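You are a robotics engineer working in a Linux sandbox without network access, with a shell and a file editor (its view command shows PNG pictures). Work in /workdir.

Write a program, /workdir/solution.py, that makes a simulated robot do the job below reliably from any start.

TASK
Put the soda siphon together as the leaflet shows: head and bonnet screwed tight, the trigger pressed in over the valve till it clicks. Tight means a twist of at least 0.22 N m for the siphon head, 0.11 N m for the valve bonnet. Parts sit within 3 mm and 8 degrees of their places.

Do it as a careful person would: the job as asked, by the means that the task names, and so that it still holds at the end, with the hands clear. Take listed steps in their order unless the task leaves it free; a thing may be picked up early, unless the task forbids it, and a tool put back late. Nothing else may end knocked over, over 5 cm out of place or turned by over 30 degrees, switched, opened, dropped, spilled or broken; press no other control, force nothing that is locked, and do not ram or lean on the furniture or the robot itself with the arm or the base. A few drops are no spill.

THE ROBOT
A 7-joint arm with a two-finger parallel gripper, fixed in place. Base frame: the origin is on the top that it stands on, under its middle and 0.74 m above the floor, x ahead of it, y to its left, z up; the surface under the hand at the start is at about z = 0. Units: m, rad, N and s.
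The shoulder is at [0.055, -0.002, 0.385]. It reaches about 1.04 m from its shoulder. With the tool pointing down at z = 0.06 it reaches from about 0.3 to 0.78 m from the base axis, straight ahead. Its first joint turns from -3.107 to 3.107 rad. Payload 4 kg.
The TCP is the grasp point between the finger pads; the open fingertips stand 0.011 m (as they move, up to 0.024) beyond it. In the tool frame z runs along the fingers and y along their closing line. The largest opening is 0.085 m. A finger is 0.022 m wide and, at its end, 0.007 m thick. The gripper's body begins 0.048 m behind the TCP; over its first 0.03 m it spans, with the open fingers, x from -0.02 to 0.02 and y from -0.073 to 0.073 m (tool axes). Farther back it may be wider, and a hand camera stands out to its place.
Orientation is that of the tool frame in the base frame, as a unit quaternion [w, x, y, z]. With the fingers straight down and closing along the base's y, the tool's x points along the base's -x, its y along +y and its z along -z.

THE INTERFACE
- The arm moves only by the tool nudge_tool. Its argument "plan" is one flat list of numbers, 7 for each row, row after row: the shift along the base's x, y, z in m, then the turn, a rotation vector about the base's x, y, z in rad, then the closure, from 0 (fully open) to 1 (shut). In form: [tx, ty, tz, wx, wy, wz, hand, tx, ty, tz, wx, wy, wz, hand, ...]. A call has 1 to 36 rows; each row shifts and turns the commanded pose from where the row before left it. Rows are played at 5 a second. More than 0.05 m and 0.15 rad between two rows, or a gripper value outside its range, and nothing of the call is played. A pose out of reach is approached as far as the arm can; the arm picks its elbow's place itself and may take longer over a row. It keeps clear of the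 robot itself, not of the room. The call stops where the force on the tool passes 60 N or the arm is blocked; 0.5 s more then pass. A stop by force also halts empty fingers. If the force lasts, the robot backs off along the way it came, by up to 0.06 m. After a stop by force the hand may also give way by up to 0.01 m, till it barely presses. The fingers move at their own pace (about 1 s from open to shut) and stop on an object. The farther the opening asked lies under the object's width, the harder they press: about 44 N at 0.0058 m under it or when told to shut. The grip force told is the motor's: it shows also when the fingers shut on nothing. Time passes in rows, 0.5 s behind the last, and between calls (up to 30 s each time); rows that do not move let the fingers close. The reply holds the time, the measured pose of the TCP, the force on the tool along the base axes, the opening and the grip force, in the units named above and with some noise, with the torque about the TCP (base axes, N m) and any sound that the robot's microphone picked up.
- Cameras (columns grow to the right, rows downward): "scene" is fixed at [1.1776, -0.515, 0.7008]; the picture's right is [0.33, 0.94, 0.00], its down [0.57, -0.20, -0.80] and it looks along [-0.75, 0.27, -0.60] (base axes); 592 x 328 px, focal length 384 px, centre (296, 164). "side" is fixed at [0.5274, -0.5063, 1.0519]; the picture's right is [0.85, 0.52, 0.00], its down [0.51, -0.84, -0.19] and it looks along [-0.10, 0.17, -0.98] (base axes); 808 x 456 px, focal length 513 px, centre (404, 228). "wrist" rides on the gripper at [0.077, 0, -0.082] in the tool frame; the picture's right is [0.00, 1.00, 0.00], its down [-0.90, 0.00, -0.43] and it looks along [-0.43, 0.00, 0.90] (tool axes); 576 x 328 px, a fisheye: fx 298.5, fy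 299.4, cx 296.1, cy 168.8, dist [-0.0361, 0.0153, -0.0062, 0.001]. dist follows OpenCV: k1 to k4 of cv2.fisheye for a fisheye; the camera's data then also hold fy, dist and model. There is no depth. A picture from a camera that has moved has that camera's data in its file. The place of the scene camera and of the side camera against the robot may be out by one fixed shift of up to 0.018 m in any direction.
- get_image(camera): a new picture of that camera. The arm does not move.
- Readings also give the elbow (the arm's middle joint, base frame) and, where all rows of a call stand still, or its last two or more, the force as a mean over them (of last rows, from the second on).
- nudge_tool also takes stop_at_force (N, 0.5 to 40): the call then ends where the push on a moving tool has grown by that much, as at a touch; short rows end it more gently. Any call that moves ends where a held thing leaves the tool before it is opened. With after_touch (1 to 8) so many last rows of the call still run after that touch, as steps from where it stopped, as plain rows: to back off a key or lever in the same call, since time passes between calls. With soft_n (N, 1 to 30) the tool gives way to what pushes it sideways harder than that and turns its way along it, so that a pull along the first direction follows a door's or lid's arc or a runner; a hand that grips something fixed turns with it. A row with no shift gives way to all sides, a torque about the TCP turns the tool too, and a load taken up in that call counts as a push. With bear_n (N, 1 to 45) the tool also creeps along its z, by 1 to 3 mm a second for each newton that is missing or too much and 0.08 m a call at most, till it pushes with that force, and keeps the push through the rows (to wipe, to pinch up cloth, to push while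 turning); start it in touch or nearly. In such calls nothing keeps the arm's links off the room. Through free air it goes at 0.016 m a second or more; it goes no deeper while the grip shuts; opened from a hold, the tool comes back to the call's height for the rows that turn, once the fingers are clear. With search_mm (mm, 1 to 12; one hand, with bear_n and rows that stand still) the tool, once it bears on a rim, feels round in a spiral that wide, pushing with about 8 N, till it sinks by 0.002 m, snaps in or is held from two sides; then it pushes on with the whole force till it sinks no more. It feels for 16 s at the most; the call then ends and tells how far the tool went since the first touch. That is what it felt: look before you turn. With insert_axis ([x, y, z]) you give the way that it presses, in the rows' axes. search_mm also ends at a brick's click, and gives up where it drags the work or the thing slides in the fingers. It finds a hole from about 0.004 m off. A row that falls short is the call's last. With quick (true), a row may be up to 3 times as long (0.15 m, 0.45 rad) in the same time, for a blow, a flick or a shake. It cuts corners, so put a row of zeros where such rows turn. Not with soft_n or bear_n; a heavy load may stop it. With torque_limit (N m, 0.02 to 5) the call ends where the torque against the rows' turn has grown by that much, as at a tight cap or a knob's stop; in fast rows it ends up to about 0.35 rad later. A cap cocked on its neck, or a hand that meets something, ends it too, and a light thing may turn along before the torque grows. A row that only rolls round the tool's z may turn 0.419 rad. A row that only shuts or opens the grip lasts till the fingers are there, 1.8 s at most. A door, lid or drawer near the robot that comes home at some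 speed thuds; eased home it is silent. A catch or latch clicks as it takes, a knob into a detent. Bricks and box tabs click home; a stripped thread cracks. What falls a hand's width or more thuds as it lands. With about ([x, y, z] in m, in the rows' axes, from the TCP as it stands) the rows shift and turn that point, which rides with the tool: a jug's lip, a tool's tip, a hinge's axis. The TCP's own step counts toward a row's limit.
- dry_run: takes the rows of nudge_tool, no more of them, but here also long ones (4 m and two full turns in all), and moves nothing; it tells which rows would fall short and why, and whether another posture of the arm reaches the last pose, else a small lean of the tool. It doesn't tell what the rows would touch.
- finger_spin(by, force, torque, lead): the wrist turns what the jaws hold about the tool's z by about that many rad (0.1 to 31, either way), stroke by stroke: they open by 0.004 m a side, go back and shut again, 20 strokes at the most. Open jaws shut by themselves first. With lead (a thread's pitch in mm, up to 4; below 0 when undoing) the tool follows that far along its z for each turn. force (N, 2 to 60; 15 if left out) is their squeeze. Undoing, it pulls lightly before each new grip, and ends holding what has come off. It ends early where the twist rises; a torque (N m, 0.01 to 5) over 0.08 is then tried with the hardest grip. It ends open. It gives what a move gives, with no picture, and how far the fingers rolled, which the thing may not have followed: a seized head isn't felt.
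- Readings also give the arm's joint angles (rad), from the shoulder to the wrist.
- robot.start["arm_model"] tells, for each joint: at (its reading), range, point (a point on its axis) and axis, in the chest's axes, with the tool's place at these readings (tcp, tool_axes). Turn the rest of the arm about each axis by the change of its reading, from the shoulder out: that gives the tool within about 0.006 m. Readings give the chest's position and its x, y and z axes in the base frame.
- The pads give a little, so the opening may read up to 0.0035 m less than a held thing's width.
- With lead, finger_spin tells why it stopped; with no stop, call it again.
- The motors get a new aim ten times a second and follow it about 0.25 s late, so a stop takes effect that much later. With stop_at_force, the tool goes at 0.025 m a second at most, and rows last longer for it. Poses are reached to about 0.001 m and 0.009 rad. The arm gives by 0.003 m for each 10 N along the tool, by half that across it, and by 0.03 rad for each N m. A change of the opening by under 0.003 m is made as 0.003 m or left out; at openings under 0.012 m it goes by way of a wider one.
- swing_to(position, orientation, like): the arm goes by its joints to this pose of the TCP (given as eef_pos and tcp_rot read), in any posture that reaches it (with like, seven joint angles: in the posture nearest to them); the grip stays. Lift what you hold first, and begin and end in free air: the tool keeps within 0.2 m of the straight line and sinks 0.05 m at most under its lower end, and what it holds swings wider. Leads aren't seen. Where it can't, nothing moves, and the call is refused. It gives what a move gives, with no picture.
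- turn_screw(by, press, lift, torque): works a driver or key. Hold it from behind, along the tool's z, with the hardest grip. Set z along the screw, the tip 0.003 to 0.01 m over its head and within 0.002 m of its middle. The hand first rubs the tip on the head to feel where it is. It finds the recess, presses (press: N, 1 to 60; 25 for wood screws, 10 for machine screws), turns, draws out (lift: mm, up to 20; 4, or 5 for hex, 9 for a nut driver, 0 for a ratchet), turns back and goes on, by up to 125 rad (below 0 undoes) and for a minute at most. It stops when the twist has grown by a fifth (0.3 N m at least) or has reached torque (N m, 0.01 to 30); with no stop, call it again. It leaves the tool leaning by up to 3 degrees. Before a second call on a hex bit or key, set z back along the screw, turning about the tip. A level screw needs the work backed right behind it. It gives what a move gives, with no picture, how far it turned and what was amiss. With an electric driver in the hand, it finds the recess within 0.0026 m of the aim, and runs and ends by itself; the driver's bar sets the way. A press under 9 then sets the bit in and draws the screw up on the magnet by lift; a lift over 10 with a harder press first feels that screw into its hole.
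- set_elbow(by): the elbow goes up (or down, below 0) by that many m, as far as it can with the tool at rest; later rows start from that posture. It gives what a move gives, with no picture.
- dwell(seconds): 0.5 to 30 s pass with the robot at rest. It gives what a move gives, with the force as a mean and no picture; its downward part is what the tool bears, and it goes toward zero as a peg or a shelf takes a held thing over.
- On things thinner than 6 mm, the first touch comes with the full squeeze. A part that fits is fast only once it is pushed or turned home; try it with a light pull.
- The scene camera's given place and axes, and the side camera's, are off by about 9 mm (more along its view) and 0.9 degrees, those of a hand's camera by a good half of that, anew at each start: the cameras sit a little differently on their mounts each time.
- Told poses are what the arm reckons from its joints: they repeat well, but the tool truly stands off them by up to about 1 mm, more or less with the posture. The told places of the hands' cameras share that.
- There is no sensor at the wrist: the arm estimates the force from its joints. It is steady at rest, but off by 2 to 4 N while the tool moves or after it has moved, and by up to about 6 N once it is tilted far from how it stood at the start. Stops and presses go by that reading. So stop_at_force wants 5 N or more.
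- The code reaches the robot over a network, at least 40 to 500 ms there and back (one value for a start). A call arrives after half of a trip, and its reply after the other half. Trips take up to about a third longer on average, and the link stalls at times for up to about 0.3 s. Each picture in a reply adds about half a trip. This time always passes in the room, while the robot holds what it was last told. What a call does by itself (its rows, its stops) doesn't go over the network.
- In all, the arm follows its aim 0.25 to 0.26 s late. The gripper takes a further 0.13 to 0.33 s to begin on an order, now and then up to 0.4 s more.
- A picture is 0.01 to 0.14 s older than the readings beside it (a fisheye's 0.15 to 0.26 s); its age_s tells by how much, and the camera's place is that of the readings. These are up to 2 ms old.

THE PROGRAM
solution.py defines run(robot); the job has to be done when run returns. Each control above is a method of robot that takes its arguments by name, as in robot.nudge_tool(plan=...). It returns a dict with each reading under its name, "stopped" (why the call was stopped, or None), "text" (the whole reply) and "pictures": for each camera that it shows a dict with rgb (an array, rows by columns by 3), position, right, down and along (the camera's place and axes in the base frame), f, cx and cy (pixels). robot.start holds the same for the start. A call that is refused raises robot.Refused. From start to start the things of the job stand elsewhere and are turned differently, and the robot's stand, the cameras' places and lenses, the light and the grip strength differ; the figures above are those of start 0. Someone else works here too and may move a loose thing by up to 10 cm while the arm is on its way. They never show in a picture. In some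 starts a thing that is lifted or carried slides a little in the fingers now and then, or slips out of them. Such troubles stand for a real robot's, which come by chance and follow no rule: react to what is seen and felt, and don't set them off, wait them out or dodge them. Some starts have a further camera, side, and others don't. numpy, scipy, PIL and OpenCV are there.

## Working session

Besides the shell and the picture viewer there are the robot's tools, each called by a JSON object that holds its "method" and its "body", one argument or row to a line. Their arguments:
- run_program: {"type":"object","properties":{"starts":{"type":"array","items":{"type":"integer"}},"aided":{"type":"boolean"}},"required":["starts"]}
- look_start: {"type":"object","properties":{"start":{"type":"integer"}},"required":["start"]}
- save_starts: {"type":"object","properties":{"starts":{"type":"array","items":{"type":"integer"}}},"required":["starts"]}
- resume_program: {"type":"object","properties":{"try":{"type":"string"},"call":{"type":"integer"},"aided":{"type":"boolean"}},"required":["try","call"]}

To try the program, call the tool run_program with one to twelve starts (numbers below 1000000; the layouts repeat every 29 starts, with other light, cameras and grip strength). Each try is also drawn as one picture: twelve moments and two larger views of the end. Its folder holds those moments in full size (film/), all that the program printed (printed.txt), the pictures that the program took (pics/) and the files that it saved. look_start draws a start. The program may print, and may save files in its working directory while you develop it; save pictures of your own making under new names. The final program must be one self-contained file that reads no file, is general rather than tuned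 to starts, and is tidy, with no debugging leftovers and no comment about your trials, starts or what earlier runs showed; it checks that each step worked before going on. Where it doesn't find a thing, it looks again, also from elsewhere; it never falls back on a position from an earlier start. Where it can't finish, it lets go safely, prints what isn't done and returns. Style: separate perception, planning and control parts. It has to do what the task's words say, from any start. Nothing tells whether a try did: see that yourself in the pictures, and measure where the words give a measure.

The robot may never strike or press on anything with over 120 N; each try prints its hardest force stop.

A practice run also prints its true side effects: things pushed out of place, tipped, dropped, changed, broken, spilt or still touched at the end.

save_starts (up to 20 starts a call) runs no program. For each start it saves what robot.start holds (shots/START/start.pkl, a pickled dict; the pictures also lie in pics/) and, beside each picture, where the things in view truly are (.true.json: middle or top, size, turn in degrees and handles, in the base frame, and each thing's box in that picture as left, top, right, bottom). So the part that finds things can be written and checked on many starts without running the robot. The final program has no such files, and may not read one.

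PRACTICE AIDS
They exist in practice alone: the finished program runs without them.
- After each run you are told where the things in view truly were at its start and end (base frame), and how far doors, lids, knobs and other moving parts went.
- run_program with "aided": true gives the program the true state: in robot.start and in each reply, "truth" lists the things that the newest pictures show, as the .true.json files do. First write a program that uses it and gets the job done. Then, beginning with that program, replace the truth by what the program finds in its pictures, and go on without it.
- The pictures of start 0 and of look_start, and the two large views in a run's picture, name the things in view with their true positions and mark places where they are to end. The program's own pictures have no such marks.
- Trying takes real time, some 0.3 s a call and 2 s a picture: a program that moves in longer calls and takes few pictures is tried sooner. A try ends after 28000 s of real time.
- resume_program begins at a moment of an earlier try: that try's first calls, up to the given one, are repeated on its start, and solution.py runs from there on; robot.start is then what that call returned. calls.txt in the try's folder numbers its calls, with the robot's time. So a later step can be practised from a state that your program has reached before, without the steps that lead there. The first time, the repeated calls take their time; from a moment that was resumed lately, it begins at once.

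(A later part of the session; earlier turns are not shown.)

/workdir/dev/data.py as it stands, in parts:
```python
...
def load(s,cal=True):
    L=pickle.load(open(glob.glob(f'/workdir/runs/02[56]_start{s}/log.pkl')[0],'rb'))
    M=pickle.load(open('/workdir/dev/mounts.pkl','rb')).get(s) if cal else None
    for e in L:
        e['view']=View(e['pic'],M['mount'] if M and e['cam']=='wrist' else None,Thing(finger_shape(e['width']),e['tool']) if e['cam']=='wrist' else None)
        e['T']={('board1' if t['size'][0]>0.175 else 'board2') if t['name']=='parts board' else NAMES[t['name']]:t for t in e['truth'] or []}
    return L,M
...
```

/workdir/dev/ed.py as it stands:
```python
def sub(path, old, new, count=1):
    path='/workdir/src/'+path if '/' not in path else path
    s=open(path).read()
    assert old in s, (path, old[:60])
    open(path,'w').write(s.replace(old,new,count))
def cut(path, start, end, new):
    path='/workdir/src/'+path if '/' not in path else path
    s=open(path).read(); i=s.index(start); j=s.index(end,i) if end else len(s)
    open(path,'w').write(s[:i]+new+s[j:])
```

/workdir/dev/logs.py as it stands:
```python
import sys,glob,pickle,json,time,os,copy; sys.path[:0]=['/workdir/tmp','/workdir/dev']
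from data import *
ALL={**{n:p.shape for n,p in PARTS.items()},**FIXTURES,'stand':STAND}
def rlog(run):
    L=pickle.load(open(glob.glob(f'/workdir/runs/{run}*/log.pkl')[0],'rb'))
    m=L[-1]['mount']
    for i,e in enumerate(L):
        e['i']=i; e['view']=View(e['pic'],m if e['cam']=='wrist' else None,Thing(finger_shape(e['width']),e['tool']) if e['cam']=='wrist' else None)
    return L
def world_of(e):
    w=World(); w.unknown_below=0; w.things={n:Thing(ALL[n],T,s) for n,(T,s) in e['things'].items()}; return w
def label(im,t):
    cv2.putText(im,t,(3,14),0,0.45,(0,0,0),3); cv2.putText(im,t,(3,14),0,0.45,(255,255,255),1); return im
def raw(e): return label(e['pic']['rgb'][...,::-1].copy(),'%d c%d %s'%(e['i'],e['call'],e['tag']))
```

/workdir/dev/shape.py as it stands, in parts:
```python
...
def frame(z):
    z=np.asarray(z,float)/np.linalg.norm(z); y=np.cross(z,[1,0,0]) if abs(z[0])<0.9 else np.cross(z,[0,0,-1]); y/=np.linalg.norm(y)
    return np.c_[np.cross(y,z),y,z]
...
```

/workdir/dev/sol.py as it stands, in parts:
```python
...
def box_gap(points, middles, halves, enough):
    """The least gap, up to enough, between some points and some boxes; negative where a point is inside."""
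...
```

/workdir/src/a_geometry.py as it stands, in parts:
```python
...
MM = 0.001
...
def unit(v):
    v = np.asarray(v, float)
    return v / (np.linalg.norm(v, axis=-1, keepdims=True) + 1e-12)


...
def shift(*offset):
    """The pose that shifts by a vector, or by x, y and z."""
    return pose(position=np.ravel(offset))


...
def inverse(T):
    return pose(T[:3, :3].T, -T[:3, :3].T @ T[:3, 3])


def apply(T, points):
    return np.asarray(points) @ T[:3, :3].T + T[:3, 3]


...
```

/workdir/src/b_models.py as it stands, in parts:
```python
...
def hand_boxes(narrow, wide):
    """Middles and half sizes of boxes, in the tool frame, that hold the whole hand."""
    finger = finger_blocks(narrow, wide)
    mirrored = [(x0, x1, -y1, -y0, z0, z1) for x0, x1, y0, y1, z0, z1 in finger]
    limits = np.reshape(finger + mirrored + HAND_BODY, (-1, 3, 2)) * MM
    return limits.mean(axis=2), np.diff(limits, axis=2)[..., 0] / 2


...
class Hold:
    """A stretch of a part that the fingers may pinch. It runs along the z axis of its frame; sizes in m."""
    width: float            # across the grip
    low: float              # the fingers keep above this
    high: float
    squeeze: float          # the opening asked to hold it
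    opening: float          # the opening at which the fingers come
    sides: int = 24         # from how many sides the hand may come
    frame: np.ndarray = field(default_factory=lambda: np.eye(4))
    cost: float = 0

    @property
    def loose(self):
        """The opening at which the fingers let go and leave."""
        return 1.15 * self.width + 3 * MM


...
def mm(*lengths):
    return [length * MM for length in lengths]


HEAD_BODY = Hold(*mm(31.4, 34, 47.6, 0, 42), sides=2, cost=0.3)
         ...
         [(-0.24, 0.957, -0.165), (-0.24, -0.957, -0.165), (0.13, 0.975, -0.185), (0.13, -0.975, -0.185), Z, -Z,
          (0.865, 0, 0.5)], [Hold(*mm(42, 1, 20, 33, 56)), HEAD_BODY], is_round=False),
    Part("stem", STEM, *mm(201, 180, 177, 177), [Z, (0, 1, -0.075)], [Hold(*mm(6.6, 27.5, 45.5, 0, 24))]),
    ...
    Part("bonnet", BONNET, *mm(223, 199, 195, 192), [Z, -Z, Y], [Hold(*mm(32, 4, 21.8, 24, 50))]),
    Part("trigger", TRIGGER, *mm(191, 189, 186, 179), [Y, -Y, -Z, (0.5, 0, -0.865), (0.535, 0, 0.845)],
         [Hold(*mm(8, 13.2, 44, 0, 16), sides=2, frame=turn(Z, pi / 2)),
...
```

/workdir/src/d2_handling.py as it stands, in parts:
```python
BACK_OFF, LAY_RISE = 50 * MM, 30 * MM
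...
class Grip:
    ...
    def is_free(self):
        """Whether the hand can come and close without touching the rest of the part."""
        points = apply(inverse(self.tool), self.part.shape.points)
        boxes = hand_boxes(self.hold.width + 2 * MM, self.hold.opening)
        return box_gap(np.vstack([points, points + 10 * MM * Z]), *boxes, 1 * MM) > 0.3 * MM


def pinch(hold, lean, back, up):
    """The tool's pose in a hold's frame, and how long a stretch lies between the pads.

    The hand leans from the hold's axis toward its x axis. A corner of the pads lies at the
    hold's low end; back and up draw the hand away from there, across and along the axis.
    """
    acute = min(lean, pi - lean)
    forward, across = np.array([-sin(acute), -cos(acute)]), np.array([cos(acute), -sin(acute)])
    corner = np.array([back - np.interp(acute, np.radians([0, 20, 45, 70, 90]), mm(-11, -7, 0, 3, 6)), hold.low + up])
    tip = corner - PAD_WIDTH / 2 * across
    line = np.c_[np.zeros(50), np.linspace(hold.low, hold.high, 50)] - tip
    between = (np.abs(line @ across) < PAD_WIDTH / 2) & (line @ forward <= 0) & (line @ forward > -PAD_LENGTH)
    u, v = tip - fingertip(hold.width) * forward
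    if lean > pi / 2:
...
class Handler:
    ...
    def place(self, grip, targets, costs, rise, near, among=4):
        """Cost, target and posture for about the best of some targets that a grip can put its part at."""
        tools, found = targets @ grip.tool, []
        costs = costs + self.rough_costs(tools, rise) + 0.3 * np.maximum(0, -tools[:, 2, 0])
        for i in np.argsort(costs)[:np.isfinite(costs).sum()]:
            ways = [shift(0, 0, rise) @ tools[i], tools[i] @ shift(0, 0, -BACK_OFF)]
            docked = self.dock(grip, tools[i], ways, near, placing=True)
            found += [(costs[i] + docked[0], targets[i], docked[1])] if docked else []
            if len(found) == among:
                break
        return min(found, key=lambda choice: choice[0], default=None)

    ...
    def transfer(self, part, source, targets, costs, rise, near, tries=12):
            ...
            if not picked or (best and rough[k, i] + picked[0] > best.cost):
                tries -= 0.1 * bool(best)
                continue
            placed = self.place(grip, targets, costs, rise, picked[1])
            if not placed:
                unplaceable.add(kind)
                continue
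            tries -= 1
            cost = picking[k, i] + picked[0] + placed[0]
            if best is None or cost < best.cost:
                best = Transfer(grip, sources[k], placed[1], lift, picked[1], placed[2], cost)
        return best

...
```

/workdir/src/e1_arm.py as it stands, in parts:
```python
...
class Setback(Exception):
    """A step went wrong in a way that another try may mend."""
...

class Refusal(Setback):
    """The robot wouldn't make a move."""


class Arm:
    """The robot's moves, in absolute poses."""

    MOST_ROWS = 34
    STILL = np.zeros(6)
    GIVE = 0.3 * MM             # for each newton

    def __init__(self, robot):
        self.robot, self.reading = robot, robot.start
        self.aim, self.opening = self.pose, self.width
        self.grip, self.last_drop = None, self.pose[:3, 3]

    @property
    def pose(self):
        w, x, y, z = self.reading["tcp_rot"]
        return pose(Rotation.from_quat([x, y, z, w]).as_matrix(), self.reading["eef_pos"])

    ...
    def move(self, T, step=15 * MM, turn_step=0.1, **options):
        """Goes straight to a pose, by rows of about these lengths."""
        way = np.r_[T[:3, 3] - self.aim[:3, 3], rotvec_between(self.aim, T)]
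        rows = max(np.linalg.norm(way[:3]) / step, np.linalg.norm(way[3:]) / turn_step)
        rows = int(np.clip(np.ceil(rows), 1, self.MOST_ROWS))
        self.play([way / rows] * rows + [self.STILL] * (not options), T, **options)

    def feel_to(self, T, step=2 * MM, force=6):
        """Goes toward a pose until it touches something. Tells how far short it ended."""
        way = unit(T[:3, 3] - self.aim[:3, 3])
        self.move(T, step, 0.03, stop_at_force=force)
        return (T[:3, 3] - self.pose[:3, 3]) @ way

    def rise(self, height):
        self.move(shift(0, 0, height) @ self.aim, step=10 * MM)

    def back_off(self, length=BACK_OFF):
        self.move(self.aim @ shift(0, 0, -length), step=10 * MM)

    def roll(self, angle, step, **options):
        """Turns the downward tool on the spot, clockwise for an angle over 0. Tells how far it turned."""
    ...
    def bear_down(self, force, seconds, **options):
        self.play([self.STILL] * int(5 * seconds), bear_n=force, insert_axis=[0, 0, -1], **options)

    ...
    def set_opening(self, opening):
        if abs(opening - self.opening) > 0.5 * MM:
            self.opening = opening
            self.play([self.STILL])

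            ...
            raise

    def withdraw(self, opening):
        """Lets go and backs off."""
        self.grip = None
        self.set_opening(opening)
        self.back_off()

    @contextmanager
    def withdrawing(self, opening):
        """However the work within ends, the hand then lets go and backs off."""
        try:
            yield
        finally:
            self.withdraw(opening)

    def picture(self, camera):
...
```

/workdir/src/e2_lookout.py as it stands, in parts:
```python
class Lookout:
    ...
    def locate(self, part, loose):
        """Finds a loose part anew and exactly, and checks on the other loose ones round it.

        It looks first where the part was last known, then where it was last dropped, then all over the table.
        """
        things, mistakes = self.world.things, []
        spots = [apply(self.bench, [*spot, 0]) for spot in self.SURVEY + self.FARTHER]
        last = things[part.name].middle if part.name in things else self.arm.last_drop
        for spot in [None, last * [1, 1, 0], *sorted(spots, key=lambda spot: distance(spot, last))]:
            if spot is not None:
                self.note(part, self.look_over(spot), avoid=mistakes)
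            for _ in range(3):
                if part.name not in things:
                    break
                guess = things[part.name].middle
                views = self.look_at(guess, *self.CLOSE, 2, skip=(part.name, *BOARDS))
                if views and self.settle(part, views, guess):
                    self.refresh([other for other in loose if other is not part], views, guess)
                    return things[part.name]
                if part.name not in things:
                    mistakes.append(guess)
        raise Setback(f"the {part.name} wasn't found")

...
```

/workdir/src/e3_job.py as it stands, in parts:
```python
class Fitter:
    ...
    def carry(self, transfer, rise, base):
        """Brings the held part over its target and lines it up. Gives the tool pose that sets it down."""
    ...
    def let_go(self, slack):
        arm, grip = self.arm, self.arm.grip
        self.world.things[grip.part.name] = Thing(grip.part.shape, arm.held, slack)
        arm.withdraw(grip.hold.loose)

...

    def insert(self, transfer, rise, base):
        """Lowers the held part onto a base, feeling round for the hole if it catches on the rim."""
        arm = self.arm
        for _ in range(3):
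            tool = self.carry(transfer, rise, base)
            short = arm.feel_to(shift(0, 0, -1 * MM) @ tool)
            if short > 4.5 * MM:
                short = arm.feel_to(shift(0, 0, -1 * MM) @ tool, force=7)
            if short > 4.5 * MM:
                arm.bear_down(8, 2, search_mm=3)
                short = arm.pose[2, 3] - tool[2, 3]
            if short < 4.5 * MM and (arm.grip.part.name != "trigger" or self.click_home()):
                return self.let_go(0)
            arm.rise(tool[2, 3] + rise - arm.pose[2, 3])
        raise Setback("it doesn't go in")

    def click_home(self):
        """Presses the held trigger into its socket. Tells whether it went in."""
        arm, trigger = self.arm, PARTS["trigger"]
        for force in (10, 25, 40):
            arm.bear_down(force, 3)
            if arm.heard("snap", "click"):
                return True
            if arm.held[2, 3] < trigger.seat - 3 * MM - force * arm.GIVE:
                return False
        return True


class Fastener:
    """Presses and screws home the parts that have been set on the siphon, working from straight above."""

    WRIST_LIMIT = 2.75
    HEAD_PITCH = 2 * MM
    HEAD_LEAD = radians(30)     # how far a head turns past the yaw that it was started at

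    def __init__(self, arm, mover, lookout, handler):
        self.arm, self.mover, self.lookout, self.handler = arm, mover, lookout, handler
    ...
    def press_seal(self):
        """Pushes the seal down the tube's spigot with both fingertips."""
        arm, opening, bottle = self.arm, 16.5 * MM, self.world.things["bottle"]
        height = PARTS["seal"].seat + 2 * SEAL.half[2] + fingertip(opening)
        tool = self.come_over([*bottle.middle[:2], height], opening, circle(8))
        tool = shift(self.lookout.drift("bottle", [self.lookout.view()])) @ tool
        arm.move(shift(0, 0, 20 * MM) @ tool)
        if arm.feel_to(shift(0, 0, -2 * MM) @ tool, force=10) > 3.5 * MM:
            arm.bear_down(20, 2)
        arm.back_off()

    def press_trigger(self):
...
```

```bash
cd /workdir && cat tmp/h1.py; echo ------; cat tmp/h0.py; echo ------; cat dev/trace.py; echo -----; cat tmp/sum.py; cat build.sh; ls; ls runs* 2>/dev/null | tail -20
```

```text
import sys; sys.path[:0]=['dev','tmp']
from logs import *
S=pickle.load(open('tmp/held.pkl','rb')); rng=np.random.default_rng(int(sys.argv[1])); amp=float(sys.argv[2]); lam=float(sys.argv[3])
def search(shape,T,view,pads):
    cl=Clues(shape,[view]); spread=np.array([2*MM,0.3*MM,2*MM,0.015,0.06,0.015])
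    slides=np.array([(x*MM,z*MM,radians(a)) for x in np.arange(-8,8.1,1.33) for z in np.arange(-4,8.1,2) for a in np.arange(-12,12.1,4)])
    def moved(s): return pads@shift(s[0],0,s[1])@turn(Y,s[2])@inverse(pads)@T
    def pen(P):
        d=inverse(pads)@P@inverse(T)@pads
        return lam*np.linalg.norm([d[0,3]/(4*MM),d[2,3]/(4*MM),d[0,2]/.1])
    P=np.array([moved(s) for s in slides]); 
    # coarse: edge distance score with a fixed set of outline points
    pts,along=shape.outline(apply(inverse(T),view.eye),max(1*MM,shape.radius/20))
    k=view.shows(apply(T,pts)); pts,along=pts[k],along[k]
    A=pts@np.swapaxes(P[:,:3,:3],1,2)+P[:,None,:3,3]; px=view.project(A)
    ac=unit(view.project(A+0.1*MM*along@np.swapaxes(P[:,:3,:3],1,2))-px)[...,::-1]*[1,-1]
    c=np.linalg.norm(view.sample(view.smooth,px+1.5*ac)-view.sample(view.smooth,px-1.5*ac),axis=2)
    ok=view.sample(view.unblocked,px,cv2.INTER_NEAREST)
    sc=(ok*c**2/(c**2+.08**2)).sum(1)/(0.8*ok.sum(1)+.2*len(pts)+3)-[pen(p) for p in P]
    picks=[]
    for i in np.argsort(-sc):
        if all(np.abs((slides[i]-slides[j])/[2*MM,3*MM,.08]).max()>1 for j in picks): picks.append(i)
        if len(picks)==8: break
    F=[fit(Thing(shape,G),[view],spread,(3,2,1.5,1,1),frame=pads) for G in [T]+list(P[picks])]
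    return max(F,key=lambda t:edge_match(t,[view])+CW*cl.colour_match(t)-pen(t.pose))
CW=float(sys.argv[4]); R={}; ims=[]
for e in S:
    n=e['grip'][0]; sh=ALL[n]; P=e['tool']@inverse(e['grip'][1]); t=e['T'][n]
    v=View(e['pic'],e['mount'],Thing(finger_shape(e['width']),e['tool'])); pads=e['tool']@shift(0,0,fingertip(e['width'])-6*MM)
    old=fit(Thing(sh,P),[v],np.array([1*MM,.3*MM,1*MM,.015,.04,.015]),(4,3,2,1.5,1,1),frame=pads)
    G=pads@shift(amp*rng.uniform(-5,5)*MM,0,amp*rng.uniform(-5,2)*MM)@turn(Y,amp*radians(rng.uniform(-7,7)))@inverse(pads)@P
    t0=time.time(); new=search(sh,G,v,pads)
    er=lambda th:'%.1f/%.0f'%(np.linalg.norm(th.middle-t['centre'])*1e3,abs(np.degrees(tilt_of(th.pose))-t['tilt']))
    R.setdefault(n,[]).append((er(old)+'>' if not amp else '')+er(new))
    if n in sys.argv[5:]: ims.append(label(overlay(v,[new],size=290),'%s %d e%.2f>%.2f'%(e['run'][-6:],e['call'],edge_match(old,[v]),edge_match(new,[v]))))
for n in R: print(n,' '.join(R[n]))
print(time.time()-t0)
if ims: mont(ims[:12],'tmp/m1.png',6)
------
import sys; sys.path[:0]=['dev','tmp']
from logs import *
S=[]
for run in sorted(sum((glob.glob(f'runs/{a}*') for a in sys.argv[1:]),[])):
    L=pickle.load(open(run+'/log.pkl','rb')); last=None
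    for e in L:
        if e['grip'] and e['tag'].split(':')[0] in('insert','lay_down','bring') and e['grip'][0] in e['T']:
            if last is None or e['call']-last>2: S.append(dict(e,run=run[5:]))
            last=e['call']
pickle.dump(S,open('tmp/held.pkl','wb')); print(len(S))
for e in S:
    n=e['grip'][0]; P=e['tool']@inverse(e['grip'][1]); t=e['T'][n]; d=(t['centre']-apply(P,ALL[n].middle))*1000
    if np.linalg.norm(d)>1.8 or abs(np.degrees(tilt_of(P))-t['tilt'])>1.5: print(e['run'],e['call'],n,'world',d.round(1),'tool',(d@e['tool'][:3,:3]).round(1),'tilt %.0f/%d'%(np.degrees(tilt_of(P)),t['tilt']),'hand %.0f'%(180-np.degrees(tilt_of(e['tool']))))
------


# ---- development tracing (not part of the final program) ----
import pickle, time, traceback
_N={'dip tube':'tube','neck seal':'seal','siphon head':'head','valve stem':'stem','valve spring':'spring','valve bonnet':'bonnet','siphon trigger':'trigger','siphon bottle':'bottle','leaflet':'leaflet'}
_LOG=[]; _TRUTH={}; _J=[None]; _TAG=['']; _CALLS=[0]; _OUT=[]; _FULL=[]
np.set_printoptions(precision=1,suppress=True,linewidth=200)
def _p(*a): _OUT.append(' '.join(map(str,('[%d %ds]'%(_CALLS[0],_J[0].arm.reading['clock']),*a))))
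class _Robot:
    def __init__(s,r): s._r=r; s.start=r.start; s.Refused=r.Refused
    def __getattr__(s,n):
        f=getattr(s._r,n)
        def g(**k):
            r=f(**k); _CALLS[0]+=1
            if n=='get_image':
                T={_N.get(t['name'],t['name']):t for t in r.get('truth') or []}
                _TRUTH.update({m:dict(t,at=len(_LOG)) for m,t in T.items()}); j=_J[0]
                _LOG.append(dict(pic=r['pictures'][k['camera']],cam=k['camera'],tool=j.arm.pose,q=j.arm.joints,width=j.arm.width,T=T,tag=_TAG[0],call=_CALLS[0],mount=j.lookout.mount,wall=j.world.wall,bench=j.lookout.bench,outline=j.lookout.finder.table.outline,
                    things={m:(t.pose.copy(),t.slack) for m,t in j.world.things.items()},grip=j.arm.grip and (j.arm.grip.part.name,j.arm.grip.tool)))
            else:
                extra=[l[:110] for l in r['text'].split('\n') if l.startswith(('heard','stopped','fingers rolled','the tool went'))]
                opts={a:b for a,b in k.items() if a not in('plan','position','orientation','like','insert_axis')}
                _FULL.append(dict(call=_CALLS[0],n=n,k=k,tag=_TAG[0],r={a:b for a,b in r.items() if a not in('pictures','truth')}))
                if extra or (opts and 'stop_at_force' not in opts):
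                    _J[0].arm.reading=r; _p('   ',_TAG[0],n[:5],','.join('%s=%s'%(a[:6],b) for a,b in opts.items()),np.array(r['eef_pos'])*1000,'F',r['contact_force'],'tz',r['wrist_torque'][2],'w%.1f'%(r['width']*1000),[e.split(';')[0].replace('the force on the tool changed by as much as was asked','force').replace('the torque grew by the amount asked','torque') for e in extra])
            return r
        return g
def _err(name,T):
    t=_TRUTH.get(name)
    if not t: return ''
    sh=PARTS[name].shape if name in PARTS else FIXTURES[name]
    return 'err%s tilt %.0f/%d%s%s'%((apply(T,sh.middle)-t['centre'])*1000,np.degrees(tilt_of(T)),t['tilt'],' yaw %.0f/%d'%(np.degrees(yaw_of(T)),t['yaw']) if name in('head','trigger') else '','' if t['at']==len(_LOG)-1 else ' (old)')
def _wrap(cls,name,show=None):
    f=getattr(cls,name)
    def g(self,*a,**k):
        old=_TAG[0]; _TAG[0]=name+(':'+a[0].name if a and isinstance(a[0],Part) else ''); t0=time.process_time()
        try: r=f(self,*a,**k)
        except Setback as e:
            if not getattr(e,'told',0): _p('SETBACK in',name,e); e.told=1
            raise
        finally: _TAG[0]=old
        if show:
            m=show(self,r,*a,**k)
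            if m: _p(name,m,*(['cpu %.0f'%(time.process_time()-t0)] if time.process_time()-t0>5 else []))
        return r
    setattr(cls,name,g)
_Q=[]
def _quality(self,thing,f=Clues.quality):
    _Q.append(f(self,thing)); return _Q[-1]
Clues.quality=_quality
_wrap(Lookout,'survey',lambda s,r:'mount %s %s missing %s'%(s.mount[:3,3]*1000,_err('bottle',s.world.things['bottle'].pose),[n for n in [*PARTS,*BOARDS] if n not in s.world.things]))
_wrap(Lookout,'note',lambda s,r,p,v,*a,**k:'%s q%.2f n%d %s'%(p.name,r,len(v),_err(p.name,s.world.things[p.name].pose) if p.name in s.world.things else '-') if len(v)<8 or r<1 else '')
_wrap(Lookout,'locate')
_wrap(Lookout,'confirm',lambda s,r,p:'q%.2f %s'%(_Q[-1],_err(p.name,r)))
def _held(s,r,v):
    a=s.arm; d=inverse(a.pose)@r.pose@a.grip.tool; c=(r.middle-apply(a.held,r.shape.middle))@a.pose[:3,:3]
    return '%s moved %s rot %s e%.2f %s'%(a.grip.part.name,c*1000,np.degrees(rotvec_between(np.eye(4),d)),edge_match(r,[v]),_err(a.grip.part.name,r.pose))
_wrap(Lookout,'held',_held)
_wrap(Lookout,'drift',lambda s,r,n,*a:'%s %s'%(n,r*1000))
_wrap(Lookout,'inspect')
_wrap(Lookout,'refit_head',lambda s,r,v:_err('head',s.world.things['head'].pose))
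def _sip(s,r,p,e,v):
    q=s.clues(p.name,p.shape,v,True).quality(r) if r else max(_Q[-3:])
    return '%s q%.2f '%(p.name,q)+('off %s %s'%((r.pose-e)[:3,3]*1000,_err(p.name,r.pose)) if r else 'NONE')
_wrap(Finder,'on_siphon',_sip)
_wrap(Job,'state_of',lambda s,r,p:'%s %s'%(p.name,r))
_wrap(Handler,'transfer',lambda s,r,p,*a,**k:'%s '%p.name+('a%.0f back%.0f up%.0f tilt%.0f g%.1f c%.1f'%(np.degrees(r.grip.style[0]),r.grip.style[1]*1e3,r.grip.style[2]*1e3,np.degrees(pi-tilt_of(r.source@r.grip.tool)),r.grip.cost,r.cost) if r else 'NONE'))
_wrap(Handler,'stopover',lambda s,r,p,*a:'up %s'%r.target[2,:3] if r else 'NONE')
_wrap(Fitter,'pick',lambda s,r,t:'w%.1f f%.0f'%(s.arm.width*1000,s.arm.reading['grip_force']))
_wrap(Fitter,'let_go',lambda s,r,*a:'')
_wrap(Fitter,'insert',lambda s,r,t,*a:'z%.1f'%(s.world.things[t.grip.part.name].pose[2,3]*1000))
_wrap(Fastener,'aim_head',lambda s,r,a:'by %.0f'%np.degrees(a)); _wrap(Fastener,'screw_head',lambda s,r:'wanted %.0f'%np.degrees(wrap(s.head_start-s.HEAD_LEAD)))
for _n in ('press_seal','screw_bonnet','press_trigger'): _wrap(Fastener,_n)
for _n in ('bring','put_aside'): _wrap(Job,_n)
_wrap(Fitter,'click_home'); _wrap(Fitter,'lay_down')
_init=Job.__init__
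def _newinit(self,robot): _J[0]=self; _init(self,robot)
Job.__init__=_newinit
_run=run
def run(robot):
    try: _run(_Robot(robot))
    except Exception: print(traceback.format_exc()[-1200:])
    finally:
        pickle.dump(_LOG,open('log.pkl','wb')); pickle.dump((_FULL,{a:b for a,b in robot.start.items() if a!='pictures'}),open('calls.pkl','wb')); open('trace.txt','w').write('\n'.join(_OUT)+'\n')
-----
import sys,glob,re,pickle,numpy as np
for run in sorted(sum((glob.glob(f'/workdir/runs/{a}*') for a in sys.argv[1:]),[])):
    T=open(run+'/trace.txt').read().split('\n'); C,S=pickle.load(open(run+'/calls.pkl','rb'))
    g=lambda pat:[m for l in T for m in [re.search(pat,l)] if m]
    F=max(C,key=lambda c:np.linalg.norm(c['r']['contact_force'])); Q=max(C,key=lambda c:np.linalg.norm(c['r']['wrist_torque']))
    print(run.split('/')[-1],'F%.0f@%d T%.1f@%d'%(np.linalg.norm(F['r']['contact_force']),F['call'],np.linalg.norm(Q['r']['wrist_torque']),Q['call']),
      'q',' '.join(m[1][:2]+m[2] for m in g(r'on_siphon (\w+) q(\S+)')),'| yaw',[m[1] for m in g(r'wanted (\S+)')],[m[1] for m in g(r'refit_head.* yaw (\S+)')][-1:],
      '| stop',len(g('stopover up')),'srch',len(g('search=')),'| st',' '.join(m[1][:2]+':'+m[2][:3] for m in g(r'state_of (\w+) (\w+)') if m[2]!='home' and (m[1],m[2]) not in(('head','set'),('bonnet','set'))))
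    for l in T:
        m=re.search(r'(held|confirm|on_siphon).*err\[(.*?)\] tilt (\d+)/(\d+)',l)
        if 'SETBACK' in l or 'heard' in l and 'snap' not in l or m and '(old)' not in l and (np.linalg.norm(np.array(m[2].split(),float))>3.2 or abs(int(m[3])-int(m[4]))>4): print('     ',l[:150])
#!/bin/bash
# usage: build.sh [extra files...]  -> solution.py
cd /workdir && cat src/[a-z]*_*.py "$@" > solution.py && python -c "import ast;ast.parse(open('solution.py').read())" && cat src/[a-z]*_*.py > dev/sol.py
bak
build.sh
dev
pics
runs
shots
solution.py
src
start0
tmp
026_start14
026_start16
026_start19
026_start2
026_start4
026_start5
026_start6
026_start7
026_start8
026_start9
027_start8
028_start0
028_start1
028_start2
029_start1
029_start2
029_start3
029_start4
029_start5
029_start6
```

```bash
cd /workdir && cp -r src bak/src_029 && cat dev/ed.py && cat dev/logs.py && grep -n "transfer\|SETBACK" runs/029_start2/trace.txt | head -20; grep -n "transfer\|SETBACK" runs/029_start1/trace.txt | head -30; grep -n "trigger" runs/029_start4/trace.txt | head -30
```

```text
def sub(path, old, new, count=1):
    path='/workdir/src/'+path if '/' not in path else path
    s=open(path).read()
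    assert old in s, (path, old[:60])
    open(path,'w').write(s.replace(old,new,count))
def cut(path, start, end, new):
    path='/workdir/src/'+path if '/' not in path else path
    s=open(path).read(); i=s.index(start); j=s.index(end,i) if end else len(s)
    open(path,'w').write(s[:i]+new+s[j:])
import sys,glob,pickle,json,time,os,copy; sys.path[:0]=['/workdir/tmp','/workdir/dev']
from data import *
ALL={**{n:p.shape for n,p in PARTS.items()},**FIXTURES,'stand':STAND}
def rlog(run):
    L=pickle.load(open(glob.glob(f'/workdir/runs/{run}*/log.pkl')[0],'rb'))
    m=L[-1]['mount']
    for i,e in enumerate(L):
        e['i']=i; e['view']=View(e['pic'],m if e['cam']=='wrist' else None,Thing(finger_shape(e['width']),e['tool']) if e['cam']=='wrist' else None)
    return L
def world_of(e):
    w=World(); w.unknown_below=0; w.things={n:Thing(ALL[n],T,s) for n,(T,s) in e['things'].items()}; return w
def label(im,t):
    cv2.putText(im,t,(3,14),0,0.45,(0,0,0),3); cv2.putText(im,t,(3,14),0,0.45,(255,255,255),1); return im
def raw(e): return label(e['pic']['rgb'][...,::-1].copy(),'%d c%d %s'%(e['i'],e['call'],e['tag']))
4:[33 96s] transfer tube a45 back0 up0 tilt45 g0.0 c1.7
16:[62 160s] transfer seal a0 back0 up0 tilt0 g0.0 c1.9
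20:[73 182s] SETBACK in insert it slipped out of the fingers
23:[85 206s] transfer seal a90 back-4 up0 tilt0 g-0.1 c2.1
25:[95 224s] SETBACK in pick the fingers closed to 22.8 mm on it
27:[104 245s] transfer seal a90 back-4 up0 tilt0 g-0.1 c2.3
42:[148 337s] transfer head a72 back0 up0 tilt31 g0.0 c2.1
62:[212 503s] transfer head a80 back-4 up0 tilt29 g-0.1 c2.6
78:[257 613s] transfer head a72 back0 up0 tilt32 g0.0 c3.0
115:[369 920s] SETBACK in locate the head wasn't found
143:[465 1197s] SETBACK in locate the head wasn't found
171:[556 1451s] SETBACK in locate the head wasn't found
201:[653 1708s] SETBACK in locate the head wasn't found
231:[752 1984s] SETBACK in locate the head wasn't found
263:[859 2274s] SETBACK in locate the head wasn't found
293:[966 2560s] SETBACK in locate the head wasn't found
4:[32 102s] transfer tube a0 back0 up0 tilt0 g0.0 c0.6
14:[58 159s] transfer seal a0 back0 up0 tilt0 g0.0 c1.3
26:[94 222s] transfer head a90 back-8 up0 tilt10 g-0.3 c2.0
48:[185 451s] transfer stem a100 back6 up0 tilt6 g1.2 c5.3
49:[185 451s] transfer stem a100 back4 up0 tilt6 g0.2 c5.6
53:[201 489s] SETBACK in insert no free way was found
57:[219 525s] transfer stem a90 back4 up0 tilt4 g0.2 c2.2
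65:[251 603s] transfer spring a0 back0 up0 tilt0 g0.0 c1.6
80:[289 698s] transfer bonnet a15 back0 up0 tilt15 g0.2 c0.8
104:[358 965s] transfer trigger NONE
105:[358 965s] transfer trigger a90 back6 up0 tilt20 g0.2 c4.5
149:[551 1440s] SETBACK in locate the trigger wasn't found
176:[657 1723s] SETBACK in locate the trigger wasn't found
199:[760 1991s] SETBACK in locate the trigger wasn't found
224:[858 2258s] SETBACK in locate the trigger wasn't found
245:[930 2548s] SETBACK in locate the trigger wasn't found
270:[1033 2803s] SETBACK in locate the trigger wasn't found
301:[1155 3115s] SETBACK in locate the trigger wasn't found
331:[1280 3462s] SETBACK in locate the trigger wasn't found
357:[1373 3711s] SETBACK in locate the trigger wasn't found
384:[1476 3967s] SETBACK in locate the trigger wasn't found
85:[296 765s] note trigger q1.58 n2 err[ 1.1 -0.7 -0.5] tilt 90/90 yaw 140/140
86:[296 765s] transfer trigger a72 back4 up5 tilt18 g1.3 c3.9
89:[309 791s] held trigger moved [-0.4  0.1  1.5] rot [-0.3 -2.6 -0.1] e0.77 err[ 2.5  1.4 -0.2] tilt 0/0 yaw 167/165
91:[311 792s] held trigger moved [-0.2 -0.1  0.3] rot [-0.1 -0.6 -0.1] e0.76 err[2.4 1.8 0.3] tilt 0/0 yaw 165/162
98:[319 813s]     inspect:trigger swing  [ 465.6 -302.9  279.9] F [0.6, -3.1, 5.0] tz 0.24 w12.4 ['stopped: the held thing left the tool']
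99:[320 815s]     inspect:trigger swing  [ 465.8 -302.9  370. ] F [0.8, -1.8, 0.7] tz 0.15 w12.4 ['heard: thud, thud']
100:[327 831s] on_siphon trigger q-0.65 NONE
101:[337 854s] on_siphon trigger q-0.75 NONE
102:[337 854s] state_of trigger loose
103:[342 867s] note trigger q-1.00 n2 -
104:[347 880s] note trigger q0.85 n2 err[-979.2  923.7  758.9] tilt 150/90 yaw -17/45
105:[356 900s] note trigger q0.59 n2 err[-954.1 1020.5  738.5] tilt 84/90 yaw 156/45
106:[356 900s] note trigger q0.67 n1 err[-953.5 1019.9  740.6] tilt 89/90 yaw 153/45
107:[362 915s] note trigger q0.68 n2 err[-958.4  991.4  755.9] tilt 32/90 yaw -177/45
108:[371 937s] note trigger q0.32 n2 -
109:[371 937s] note trigger q-0.11 n1 -
110:[377 949s] note trigger q1.00 n2 err[-807.5 1206.9  760.4] tilt 180/90 yaw 150/45
111:[385 965s] note trigger q0.23 n2 -
112:[385 965s] note trigger q0.61 n1 err[-852.4 1123.   740. ] tilt 95/90 yaw 14/45
113:[391 983s] note trigger q0.19 n2 -
114:[396 994s] note trigger q-1.00 n2 -
115:[402 1016s] note trigger q0.58 n2 err[-1098.3  1045.8   758.3] tilt 142/90 yaw -73/45
116:[411 1039s] note trigger q-1.00 n2 -
117:[411 1039s] note trigger q-1.00 n1 -
118:[411 1039s] note trigger q-1.00 n0 -
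119:[417 1050s] note trigger q0.99 n2 err[-684.1  987.3  755.9] tilt 32/90 yaw 9/45
120:[425 1071s] note trigger q-0.37 n2 -
121:[425 1071s] note trigger q-0.19 n1 -
122:[431 1082s] note trigger q1.14 n2 err[-127.5 1085.1  755.9] tilt 32/90 yaw -66/45
123:[439 1097s] note trigger q0.09 n2 -
```

```bash
cd /workdir && grep -h "click_home\|insert trigger\|held trigger" runs/028_start0/trace.txt runs/029_start[356]/trace.txt | cut -c1-190; cat tmp/p1.py; cat tmp/par2.sh; cat tmp/c.py
```

```text
[327 811s] held trigger moved [-0.2  0.3  0.4] rot [ 0.1 -0.7 -0. ] e0.62 err[1.7 0.1 0.4] tilt 1/1 yaw 132/132
[330 818s]     click_home nudge bear_n=10 [ 455.9 -278.   204.4] F [-2.1, -0.9, 10.2] tz 0.18 w8.1 []
[331 822s]     click_home nudge bear_n=25 [ 455.9 -277.8  203. ] F [-5.5, 1.2, 25.4] tz 0.22 w8.1 ['heard: snap']
[304 818s] held trigger moved [ 0.3  0.  -1. ] rot [-0.1  0.8  0.1] e0.66 err[-1.   0.4  0.4] tilt 1/0 yaw 6/7
[306 820s] held trigger moved [ 0.3  0.2 -0.1] rot [-0.2 -0.1  0.1] e0.67 err[-1.6  0.5  0.8] tilt 0/1 yaw 6/7
[309 828s]     click_home nudge bear_n=10 [516.5   6.  214.8] F [-1.3, -0.6, 10.1] tz 0.0 w8.1 []
[310 831s]     click_home nudge bear_n=25 [516.4   6.3 213.9] F [-4.6, 0.1, 26.5] tz 0.03 w8.1 ['heard: snap']
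[381 951s] held trigger moved [-0.4  0.1  0.1] rot [-0.2 -0.5 -0.1] e0.72 err[ 1.8 -0.1 -0.6] tilt 0/0 yaw 168/168
[384 958s]     click_home nudge bear_n=10 [ 476.6 -168.   203.1] F [-0.9, 4.3, 9.8] tz -0.7 w7.9 ['heard: snap']
[301 817s] held trigger moved [0.5 0.3 1.2] rot [ 0.1  1.1 -0.3] e0.63 err[-1.7  0.7  1.3] tilt 1/0 yaw 5/5
[303 819s] held trigger moved [ 0.  -0.   0.3] rot [-0.2  0.2  0. ] e0.62 err[-1.7  0.   0.8] tilt 0/1 yaw 4/5
[306 827s]     click_home nudge bear_n=10 [466.5  57.5 215.7] F [-3.5, -2.1, 10.5] tz 0.14 w8.0 []
[307 830s]     click_home nudge bear_n=25 [466.1  57.7 214.7] F [-6.8, -1.5, 24.8] tz 0.05 w8.0 ['heard: snap']
import sys; sys.path[:0]=['dev','tmp']
from data import *
BJ=json.load(open('dev/bottles.json'))
for p in PARTS.values():
    t0=time.time(); g=grips_of(p); 
def setup(s):
    st=TR.start(s); w=World(); w.unknown_below=0; kin=Kinematics(st); pl=Planner(kin,w); h=Handler(pl); T=TR.truth(s)
    bx,by,byaw=BJ[str(s)]; B=shift(bx,by,0)@turn(Z,radians(byaw))
    w.things['bottle']=Thing(BOTTLE,B); w.things['holder']=Thing(HOLDER,B); w.things['leaflet']=Thing(LEAFLET,B@shift(0,0.28,0),0.004); w.wall=(B[:3,1],B[:3,1]@B[:3,3]+0.45)
    for n,t in T.items():
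        n=NAMES.get(n,n)
        if n in SH: P=tpose(n,t,SH[n]); w.things[n]=Thing(SH[n],shift(0,0,max(0,-SH[n].lowest(P)))@P)
        elif n!='bottle': P=tpose(n,t,FX[n]); P[2,3]=0; w.things[FN.get(n,n)]=Thing(FX[n],P)
    return st,w,pl,h,B
if __name__=='__main__':
  for s in map(int,sys.argv[1].split(',')):
    st,w,pl,h,B=setup(s); q=pl.posture([shift(B[0,3],B[1,3],.3)@turn(X,pi)],np.array(st['joint angles']))[1]; out=[]
    for n,p in PARTS.items():
        t0=time.time(); S=B@shift(-.0318*(n=='trigger'),0,p.release); targets=[S@turn(Z,a) for a in (circle(24) if n!='trigger' else [0])]; rise=p.entry-p.release+.012
        if n in w.things:
            src=w.things[n].pose; tr=h.transfer(p,src,targets,0,rise,q); tag=''
            if not tr:
                tr=h.stopover(p,src,[apply(B,[x,-.13,0]) for x in (-.13,.13)],targets,rise,q); tag='*'
            out.append(f"{n[:4]}{tag} "+(f"a{np.degrees(tr.grip.style[0]):.0f} b{tr.grip.style[1]*1e3:.0f} t{np.degrees(pi-tilt_of(tr.source@tr.grip.tool)):.0f} g{tr.grip.cost:.1f} c{tr.cost:.1f}" if tr else 'NONE')+f' {time.time()-t0:.0f}s')
        w.things[n]=Thing(p.shape,B@shift(-.0318*(n=='trigger'),0,p.seat),0)
    print(s,' | '.join(out),flush=True)
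#!/bin/bash
export OMP_NUM_THREADS=1; cd /workdir; s=$1; shift; (python $s $(seq -s, 0 14) "$@" > tmp/a.txt 2>&1 & python $s $(seq -s, 15 28) "$@" > tmp/b.txt 2>&1; wait); cat tmp/a.txt tmp/b.txt
import sys; sys.path[:0]=['dev','tmp']
from logs import *
C,S=pickle.load(open(glob.glob(f'runs/{sys.argv[1]}*/calls.pkl')[0],'rb'))
np.set_printoptions(precision=1,suppress=True)
for c in C:
    if int(sys.argv[2])<=c['call']<=int(sys.argv[3]):
        r=c['r']; w,x,y,z=r['tcp_rot']; T=pose(Rotation.from_quat([x,y,z,w]).as_matrix(),r['eef_pos'])
        k={a:b for a,b in c['k'].items() if a not in('plan','position','orientation','like','insert_axis')}
        if len(sys.argv)>4 and sys.argv[4]=='o' and not k: continue
        print(c['call'],c['n'][:5],len(c['k'].get('plan',[]))//7,list(k.values()),T[:3,3]*1000,'yaw %.0f tilt %.0f q7 %.2f w%.1f g%.0f'%(np.degrees(yaw_of(T)),180-np.degrees(tilt_of(T)),r['joint angles'][6],r['width']*1e3,r['grip_force']),r['contact_force'],r['wrist_torque'][2],(r['stopped'] or '')[:30])
```

```bash
cd /workdir && cat > tmp/e1.py <<'EOF'
from ed import *
# models
sub('b_models.py','''    cost: float = 0

    @property
    def loose''','''    cost: float = 0
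    overhung: bool = False  # whether some of the part juts out over it

    @property
    def loose''')
sub('b_models.py','''[Hold(*mm(42, 1, 20, 33, 56)), HEAD_BODY], is_round=False),''','''[Hold(*mm(42, 1, 20, 33, 56), overhung=True), HEAD_BODY], is_round=False),''')
sub('b_models.py','*mm(191, 189, 186, 179)','*mm(191, 188.5, 179, 179)')
# handling
sub('d2_handling.py','''        return box_gap(np.vstack([points, points + 10 * MM * Z]), *boxes, 1 * MM) > 0.3 * MM
''','''        return box_gap(np.vstack([points, points + 10 * MM * Z]), *boxes, 1 * MM) > 0.3 * MM

    @cached_property
    def risk(self):
        """A cost for fingers that come close under an overhang."""
        if not self.hold.overhung:
            return 0
        points = apply(inverse(self.tool), self.part.shape.points)
        return 200 * (4 * MM - box_gap(points, *hand_boxes(self.hold.width + 10 * MM, self.hold.opening), 4 * MM))

    @property
    def way_out(self):
        """The shift, in the tool's frame, by which the hand leaves: back, but not up against an overhang."""
        axis = (inverse(self.tool) @ self.hold.frame)[:3, 2]
        return -BACK_OFF * unit(Z - axis[2] * axis * (self.hold.overhung and abs(axis[2]) < 0.6))
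''')
sub('d2_handling.py','''            ways = [shift(0, 0, rise) @ tools[i], tools[i] @ shift(0, 0, -BACK_OFF)]
''','''            ways = [shift(0, 0, rise) @ tools[i], tools[i] @ shift(grip.way_out)]
''')
sub('d2_handling.py','cost = picking[k, i] + picked[0] + placed[0]','cost = picking[k, i] + picked[0] + placed[0] + grip.risk')
# arm
cut('e1_arm.py','    def withdraw(self, opening):','    @contextmanager','''    def withdraw(self, opening, way=-BACK_OFF * Z):
        """Lets go and leaves by a shift in the tool's frame. If a finger snags, it tries anew with a wider opening."""
        self.grip, start = None, self.aim
        for wider in mm(0, 4):
            self.set_opening(opening + wider)
            if self.feel_to(start @ shift(way), step=5 * MM, force=7) < 10 * MM:
                return
            self.move(start, step=5 * MM)
        self.set_opening(opening + 10 * MM)
        self.move(start @ shift(way), step=5 * MM)

''')
sub('e1_arm.py','''    def back_off(self, length=BACK_OFF):
        self.move(self.aim @ shift(0, 0, -length), step=10 * MM)

''','')
sub('e1_arm.py','''    GIVE = 0.3 * MM             # for each newton
''','')
sub('e1_arm.py','''class Refusal(Setback):''','''class Lost(Setback):
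    """A part wasn't found anywhere on the table."""


class Refusal(Setback):''')
sub('e2_lookout.py','''raise Setback(f"the {part.name} wasn't found")''','''raise Lost("it wasn't found")''')
# job
sub('e3_job.py','arm.withdraw(grip.hold.loose)','arm.withdraw(grip.hold.loose, grip.way_out)')
sub('e3_job.py','''            arm.bear_down(20, 2)
        arm.back_off()''','''            arm.bear_down(20, 2)
        arm.rise(BACK_OFF)''')
sub('e3_job.py','''                break
        arm.back_off()''','''                break
        arm.rise(BACK_OFF)''')
cut('e3_job.py','    def insert(self, transfer, rise, base):','class Fastener','''    def insert(self, transfer, rise, base):
        """Lowers the held part onto a base, feeling round for the hole if it catches on the rim."""
        arm, part = self.arm, self.arm.grip.part
        clicks = part.name == "trigger"
        entered = part.highest - part.release if clicks else 4.5 * MM
        for _ in range(3):
            tool, arm.sounds = self.carry(transfer, rise, base), ""
            short = arm.feel_to(shift(0, 0, -1 * MM) @ tool)
            if short > entered:
                short = arm.feel_to(shift(0, 0, -1 * MM) @ tool, force=7)
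            if short > entered:
                arm.bear_down(8, 2, search_mm=3)
                short = arm.pose[2, 3] - tool[2, 3]
            if short < entered and (not clicks or self.click_home(in_touch=short > 0.5 * MM)):
                return self.let_go(0)
            arm.rise(tool[2, 3] + rise - arm.pose[2, 3])
        raise Setback("it doesn't go in")

    def click_home(self, in_touch):
        """Presses the held trigger into its socket. Tells whether it clicked, or else withstands a light pull."""
        arm = self.arm
        for force in (12, 25, 40) * in_touch:
            if not arm.heard_click:
                arm.bear_down(force, 3)
        if arm.heard_click:
            return True
        home = arm.pose
        arm.rise(max(0, arm.reading["contact_force"][2]) * 0.3 * MM)
        if arm.feel_to(shift(0, 0, 8 * MM) @ arm.aim) < 3 * MM:
            return False
        arm.move(shift(0, 0, 2 * MM) @ home)
        return True


''')
EOF
PYTHONPATH=dev python tmp/e1.py; python - <<'EOF'
import pickle
C,S=pickle.load(open('/workdir/runs/029_start3/calls.pkl','rb'))
for c in C:
    if 'heard' in c['r']['text']: print(c['call'],c['tag'],c['r'].keys(),c['r']['text'][:900]); 
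EOF
python tmp/c.py 029_start3 300 316; python tmp/c.py 029_start4 306 320
```

```text
310 click_home dict_keys(['stopped', 'text', 'clock', 'eef_pos', 'tcp_rot', 'contact_force', 'mean force', 'wrist_torque', 'width', 'grip_force', 'joint angles', 'elbow', "joints allow a turn about the tool's z of", 'chest position', 'chest axes', 'heard']) clock: 831.7
eef_pos: [0.5164, 0.0063, 0.2139]
tcp_rot: [0.361, 0.624, -0.56, 0.407]
contact_force: [-4.6, 0.1, 26.5]
mean force: [-4.08, -0.1, 23.85]
wrist_torque: [0.01, 0.55, 0.03]
width: 0.0081
grip_force: 43.2
joint angles: [0.628, 1.002, 0.058, 1.613, 0.927, 1.398, -2.655]
elbow: [0.3499, 0.204, 0.6111]
joints allow a turn about the tool's z of: [2.094, -5.934]
chest position: [-0.0001, -0.0, 0.3848]
chest axes: [[1.0, 0.0, 0.0005], [0.0, 1.0, 0.0], [-0.0005, 0.0, 1.0]]
heard: snap
300 nudge 4 [] [ 289.9 -149.9   57.6] yaw -91 tilt 24 q7 -0.18 w8.1 g43 [-0.3, -1.0, -0.1] -0.16 
301 swing 0 [] [ 290.  -150.3  170.4] yaw -91 tilt 24 q7 -0.33 w8.1 g43 [-0.9, -0.1, -0.7] -0.19 
302 swing 0 [] [ 313.2 -114.9  170.3] yaw -81 tilt 38 q7 -1.46 w8.1 g43 [-0.7, -2.5, -1.4] -0.13 
303 swing 0 [] [516.1   7.3 236.7] yaw -83 tilt 66 q7 -2.62 w8.1 g43 [1.6, -2.6, -1.6] -0.1 
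305 nudge 2 [] [516.6   5.4 236.2] yaw -83 tilt 65 q7 -2.62 w8.1 g43 [0.5, -0.1, -1.4] 0.0 
307 nudge 2 [] [516.6   5.5 236.2] yaw -83 tilt 65 q7 -2.62 w8.1 g43 [0.3, -0.4, -1.4] 0.02 
308 nudge 9 [6] [516.5   5.5 219.4] yaw -83 tilt 65 q7 -2.64 w8.1 g43 [0.7, -1.3, -1.5] 0.04 
309 nudge 15 [10] [516.5   6.  214.8] yaw -84 tilt 66 q7 -2.65 w8.1 g43 [-1.3, -0.6, 10.1] 0.0 
310 nudge 15 [25] [516.4   6.3 213.9] yaw -84 tilt 66 q7 -2.65 w8.1 g43 [-4.6, 0.1, 26.5] 0.03 
311 nudge 1 [] [515.9   6.1 214.4] yaw -84 tilt 66 q7 -2.65 w12.4 g0 [-1.3, -2.0, 1.6] -0.12 
312 nudge 7 [] [511.   51.7 222.3] yaw -83 tilt 65 q7 -2.62 w12.7 g0 [1.3, -1.5, 1.3] -0.11 
313 swing 0 [] [493.9  43.4 278.7] yaw -19 tilt 43 q7 -1.21 w12.7 g0 [0.4, -1.3, -1.7] -0.06 
315 swing 0 [] [533.5  18.2 302.4] yaw -73 tilt 20 q7 -1.30 w12.7 g0 [-1.3, 0.7, -1.4] 0.01 
306 swing 0 [] [ 577.  -304.2  251.7] yaw -43 tilt 21 q7 -0.19 w8.9 g37 [1.0, 0.2, 0.3] 0.04 
307 swing 0 [] [ 491.7 -259.1  470.6] yaw -33 tilt 90 q7 0.59 w8.9 g37 [1.0, -0.9, 0.0] 0.21 
308 swing 0 [] [ 491.8 -258.8  251.8] yaw -33 tilt 90 q7 0.91 w8.9 g37 [-0.4, -1.6, 0.1] 0.14 
310 nudge 3 [] [ 491.2 -258.8  252. ] yaw -36 tilt 90 q7 0.94 w8.9 g37 [1.1, -1.6, 0.3] 0.36 
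312 nudge 2 [] [ 491.2 -258.6  251.9] yaw -37 tilt 90 q7 0.94 w8.9 g37 [0.1, -2.2, 0.5] 0.27 
313 nudge 8 [6] [ 491.  -257.9  239. ] yaw -36 tilt 91 q7 0.96 w8.9 g37 [0.5, -0.9, 1.5] 0.25 stopped in row 8: the force on
314 nudge 15 [10] [ 491.2 -258.2  238.7] yaw -36 tilt 91 q7 0.96 w8.9 g37 [-1.1, -1.3, 10.5] 0.22 
315 nudge 15 [25] [ 491.2 -258.3  238.4] yaw -36 tilt 92 q7 0.96 w8.9 g37 [-4.1, -0.7, 25.0] 0.28 
316 nudge 15 [40] [ 491.1 -258.5  238.1] yaw -36 tilt 93 q7 0.96 w8.9 g37 [-7.4, 0.1, 39.2] 0.21 
317 nudge 1 [] [ 491.2 -258.8  238.9] yaw -36 tilt 93 q7 0.96 w12.7 g0 [0.2, -0.9, 3.9] 0.24 
318 nudge 6 [] [ 465.7 -297.9  234.3] yaw -36 tilt 92 q7 0.92 w13.5 g14 [3.8, -0.2, 35.5] 0.07 
319 swing 0 [] [ 465.6 -302.9  279.9] yaw -37 tilt 92 q7 0.87 w12.4 g0 [0.6, -3.1, 5.0] 0.24 the held thing left the tool; 
320 swing 0 [] [ 465.8 -302.9  370. ] yaw -37 tilt 92 q7 0.75 w12.4 g0 [0.8, -1.8, 0.7] 0.15 
```

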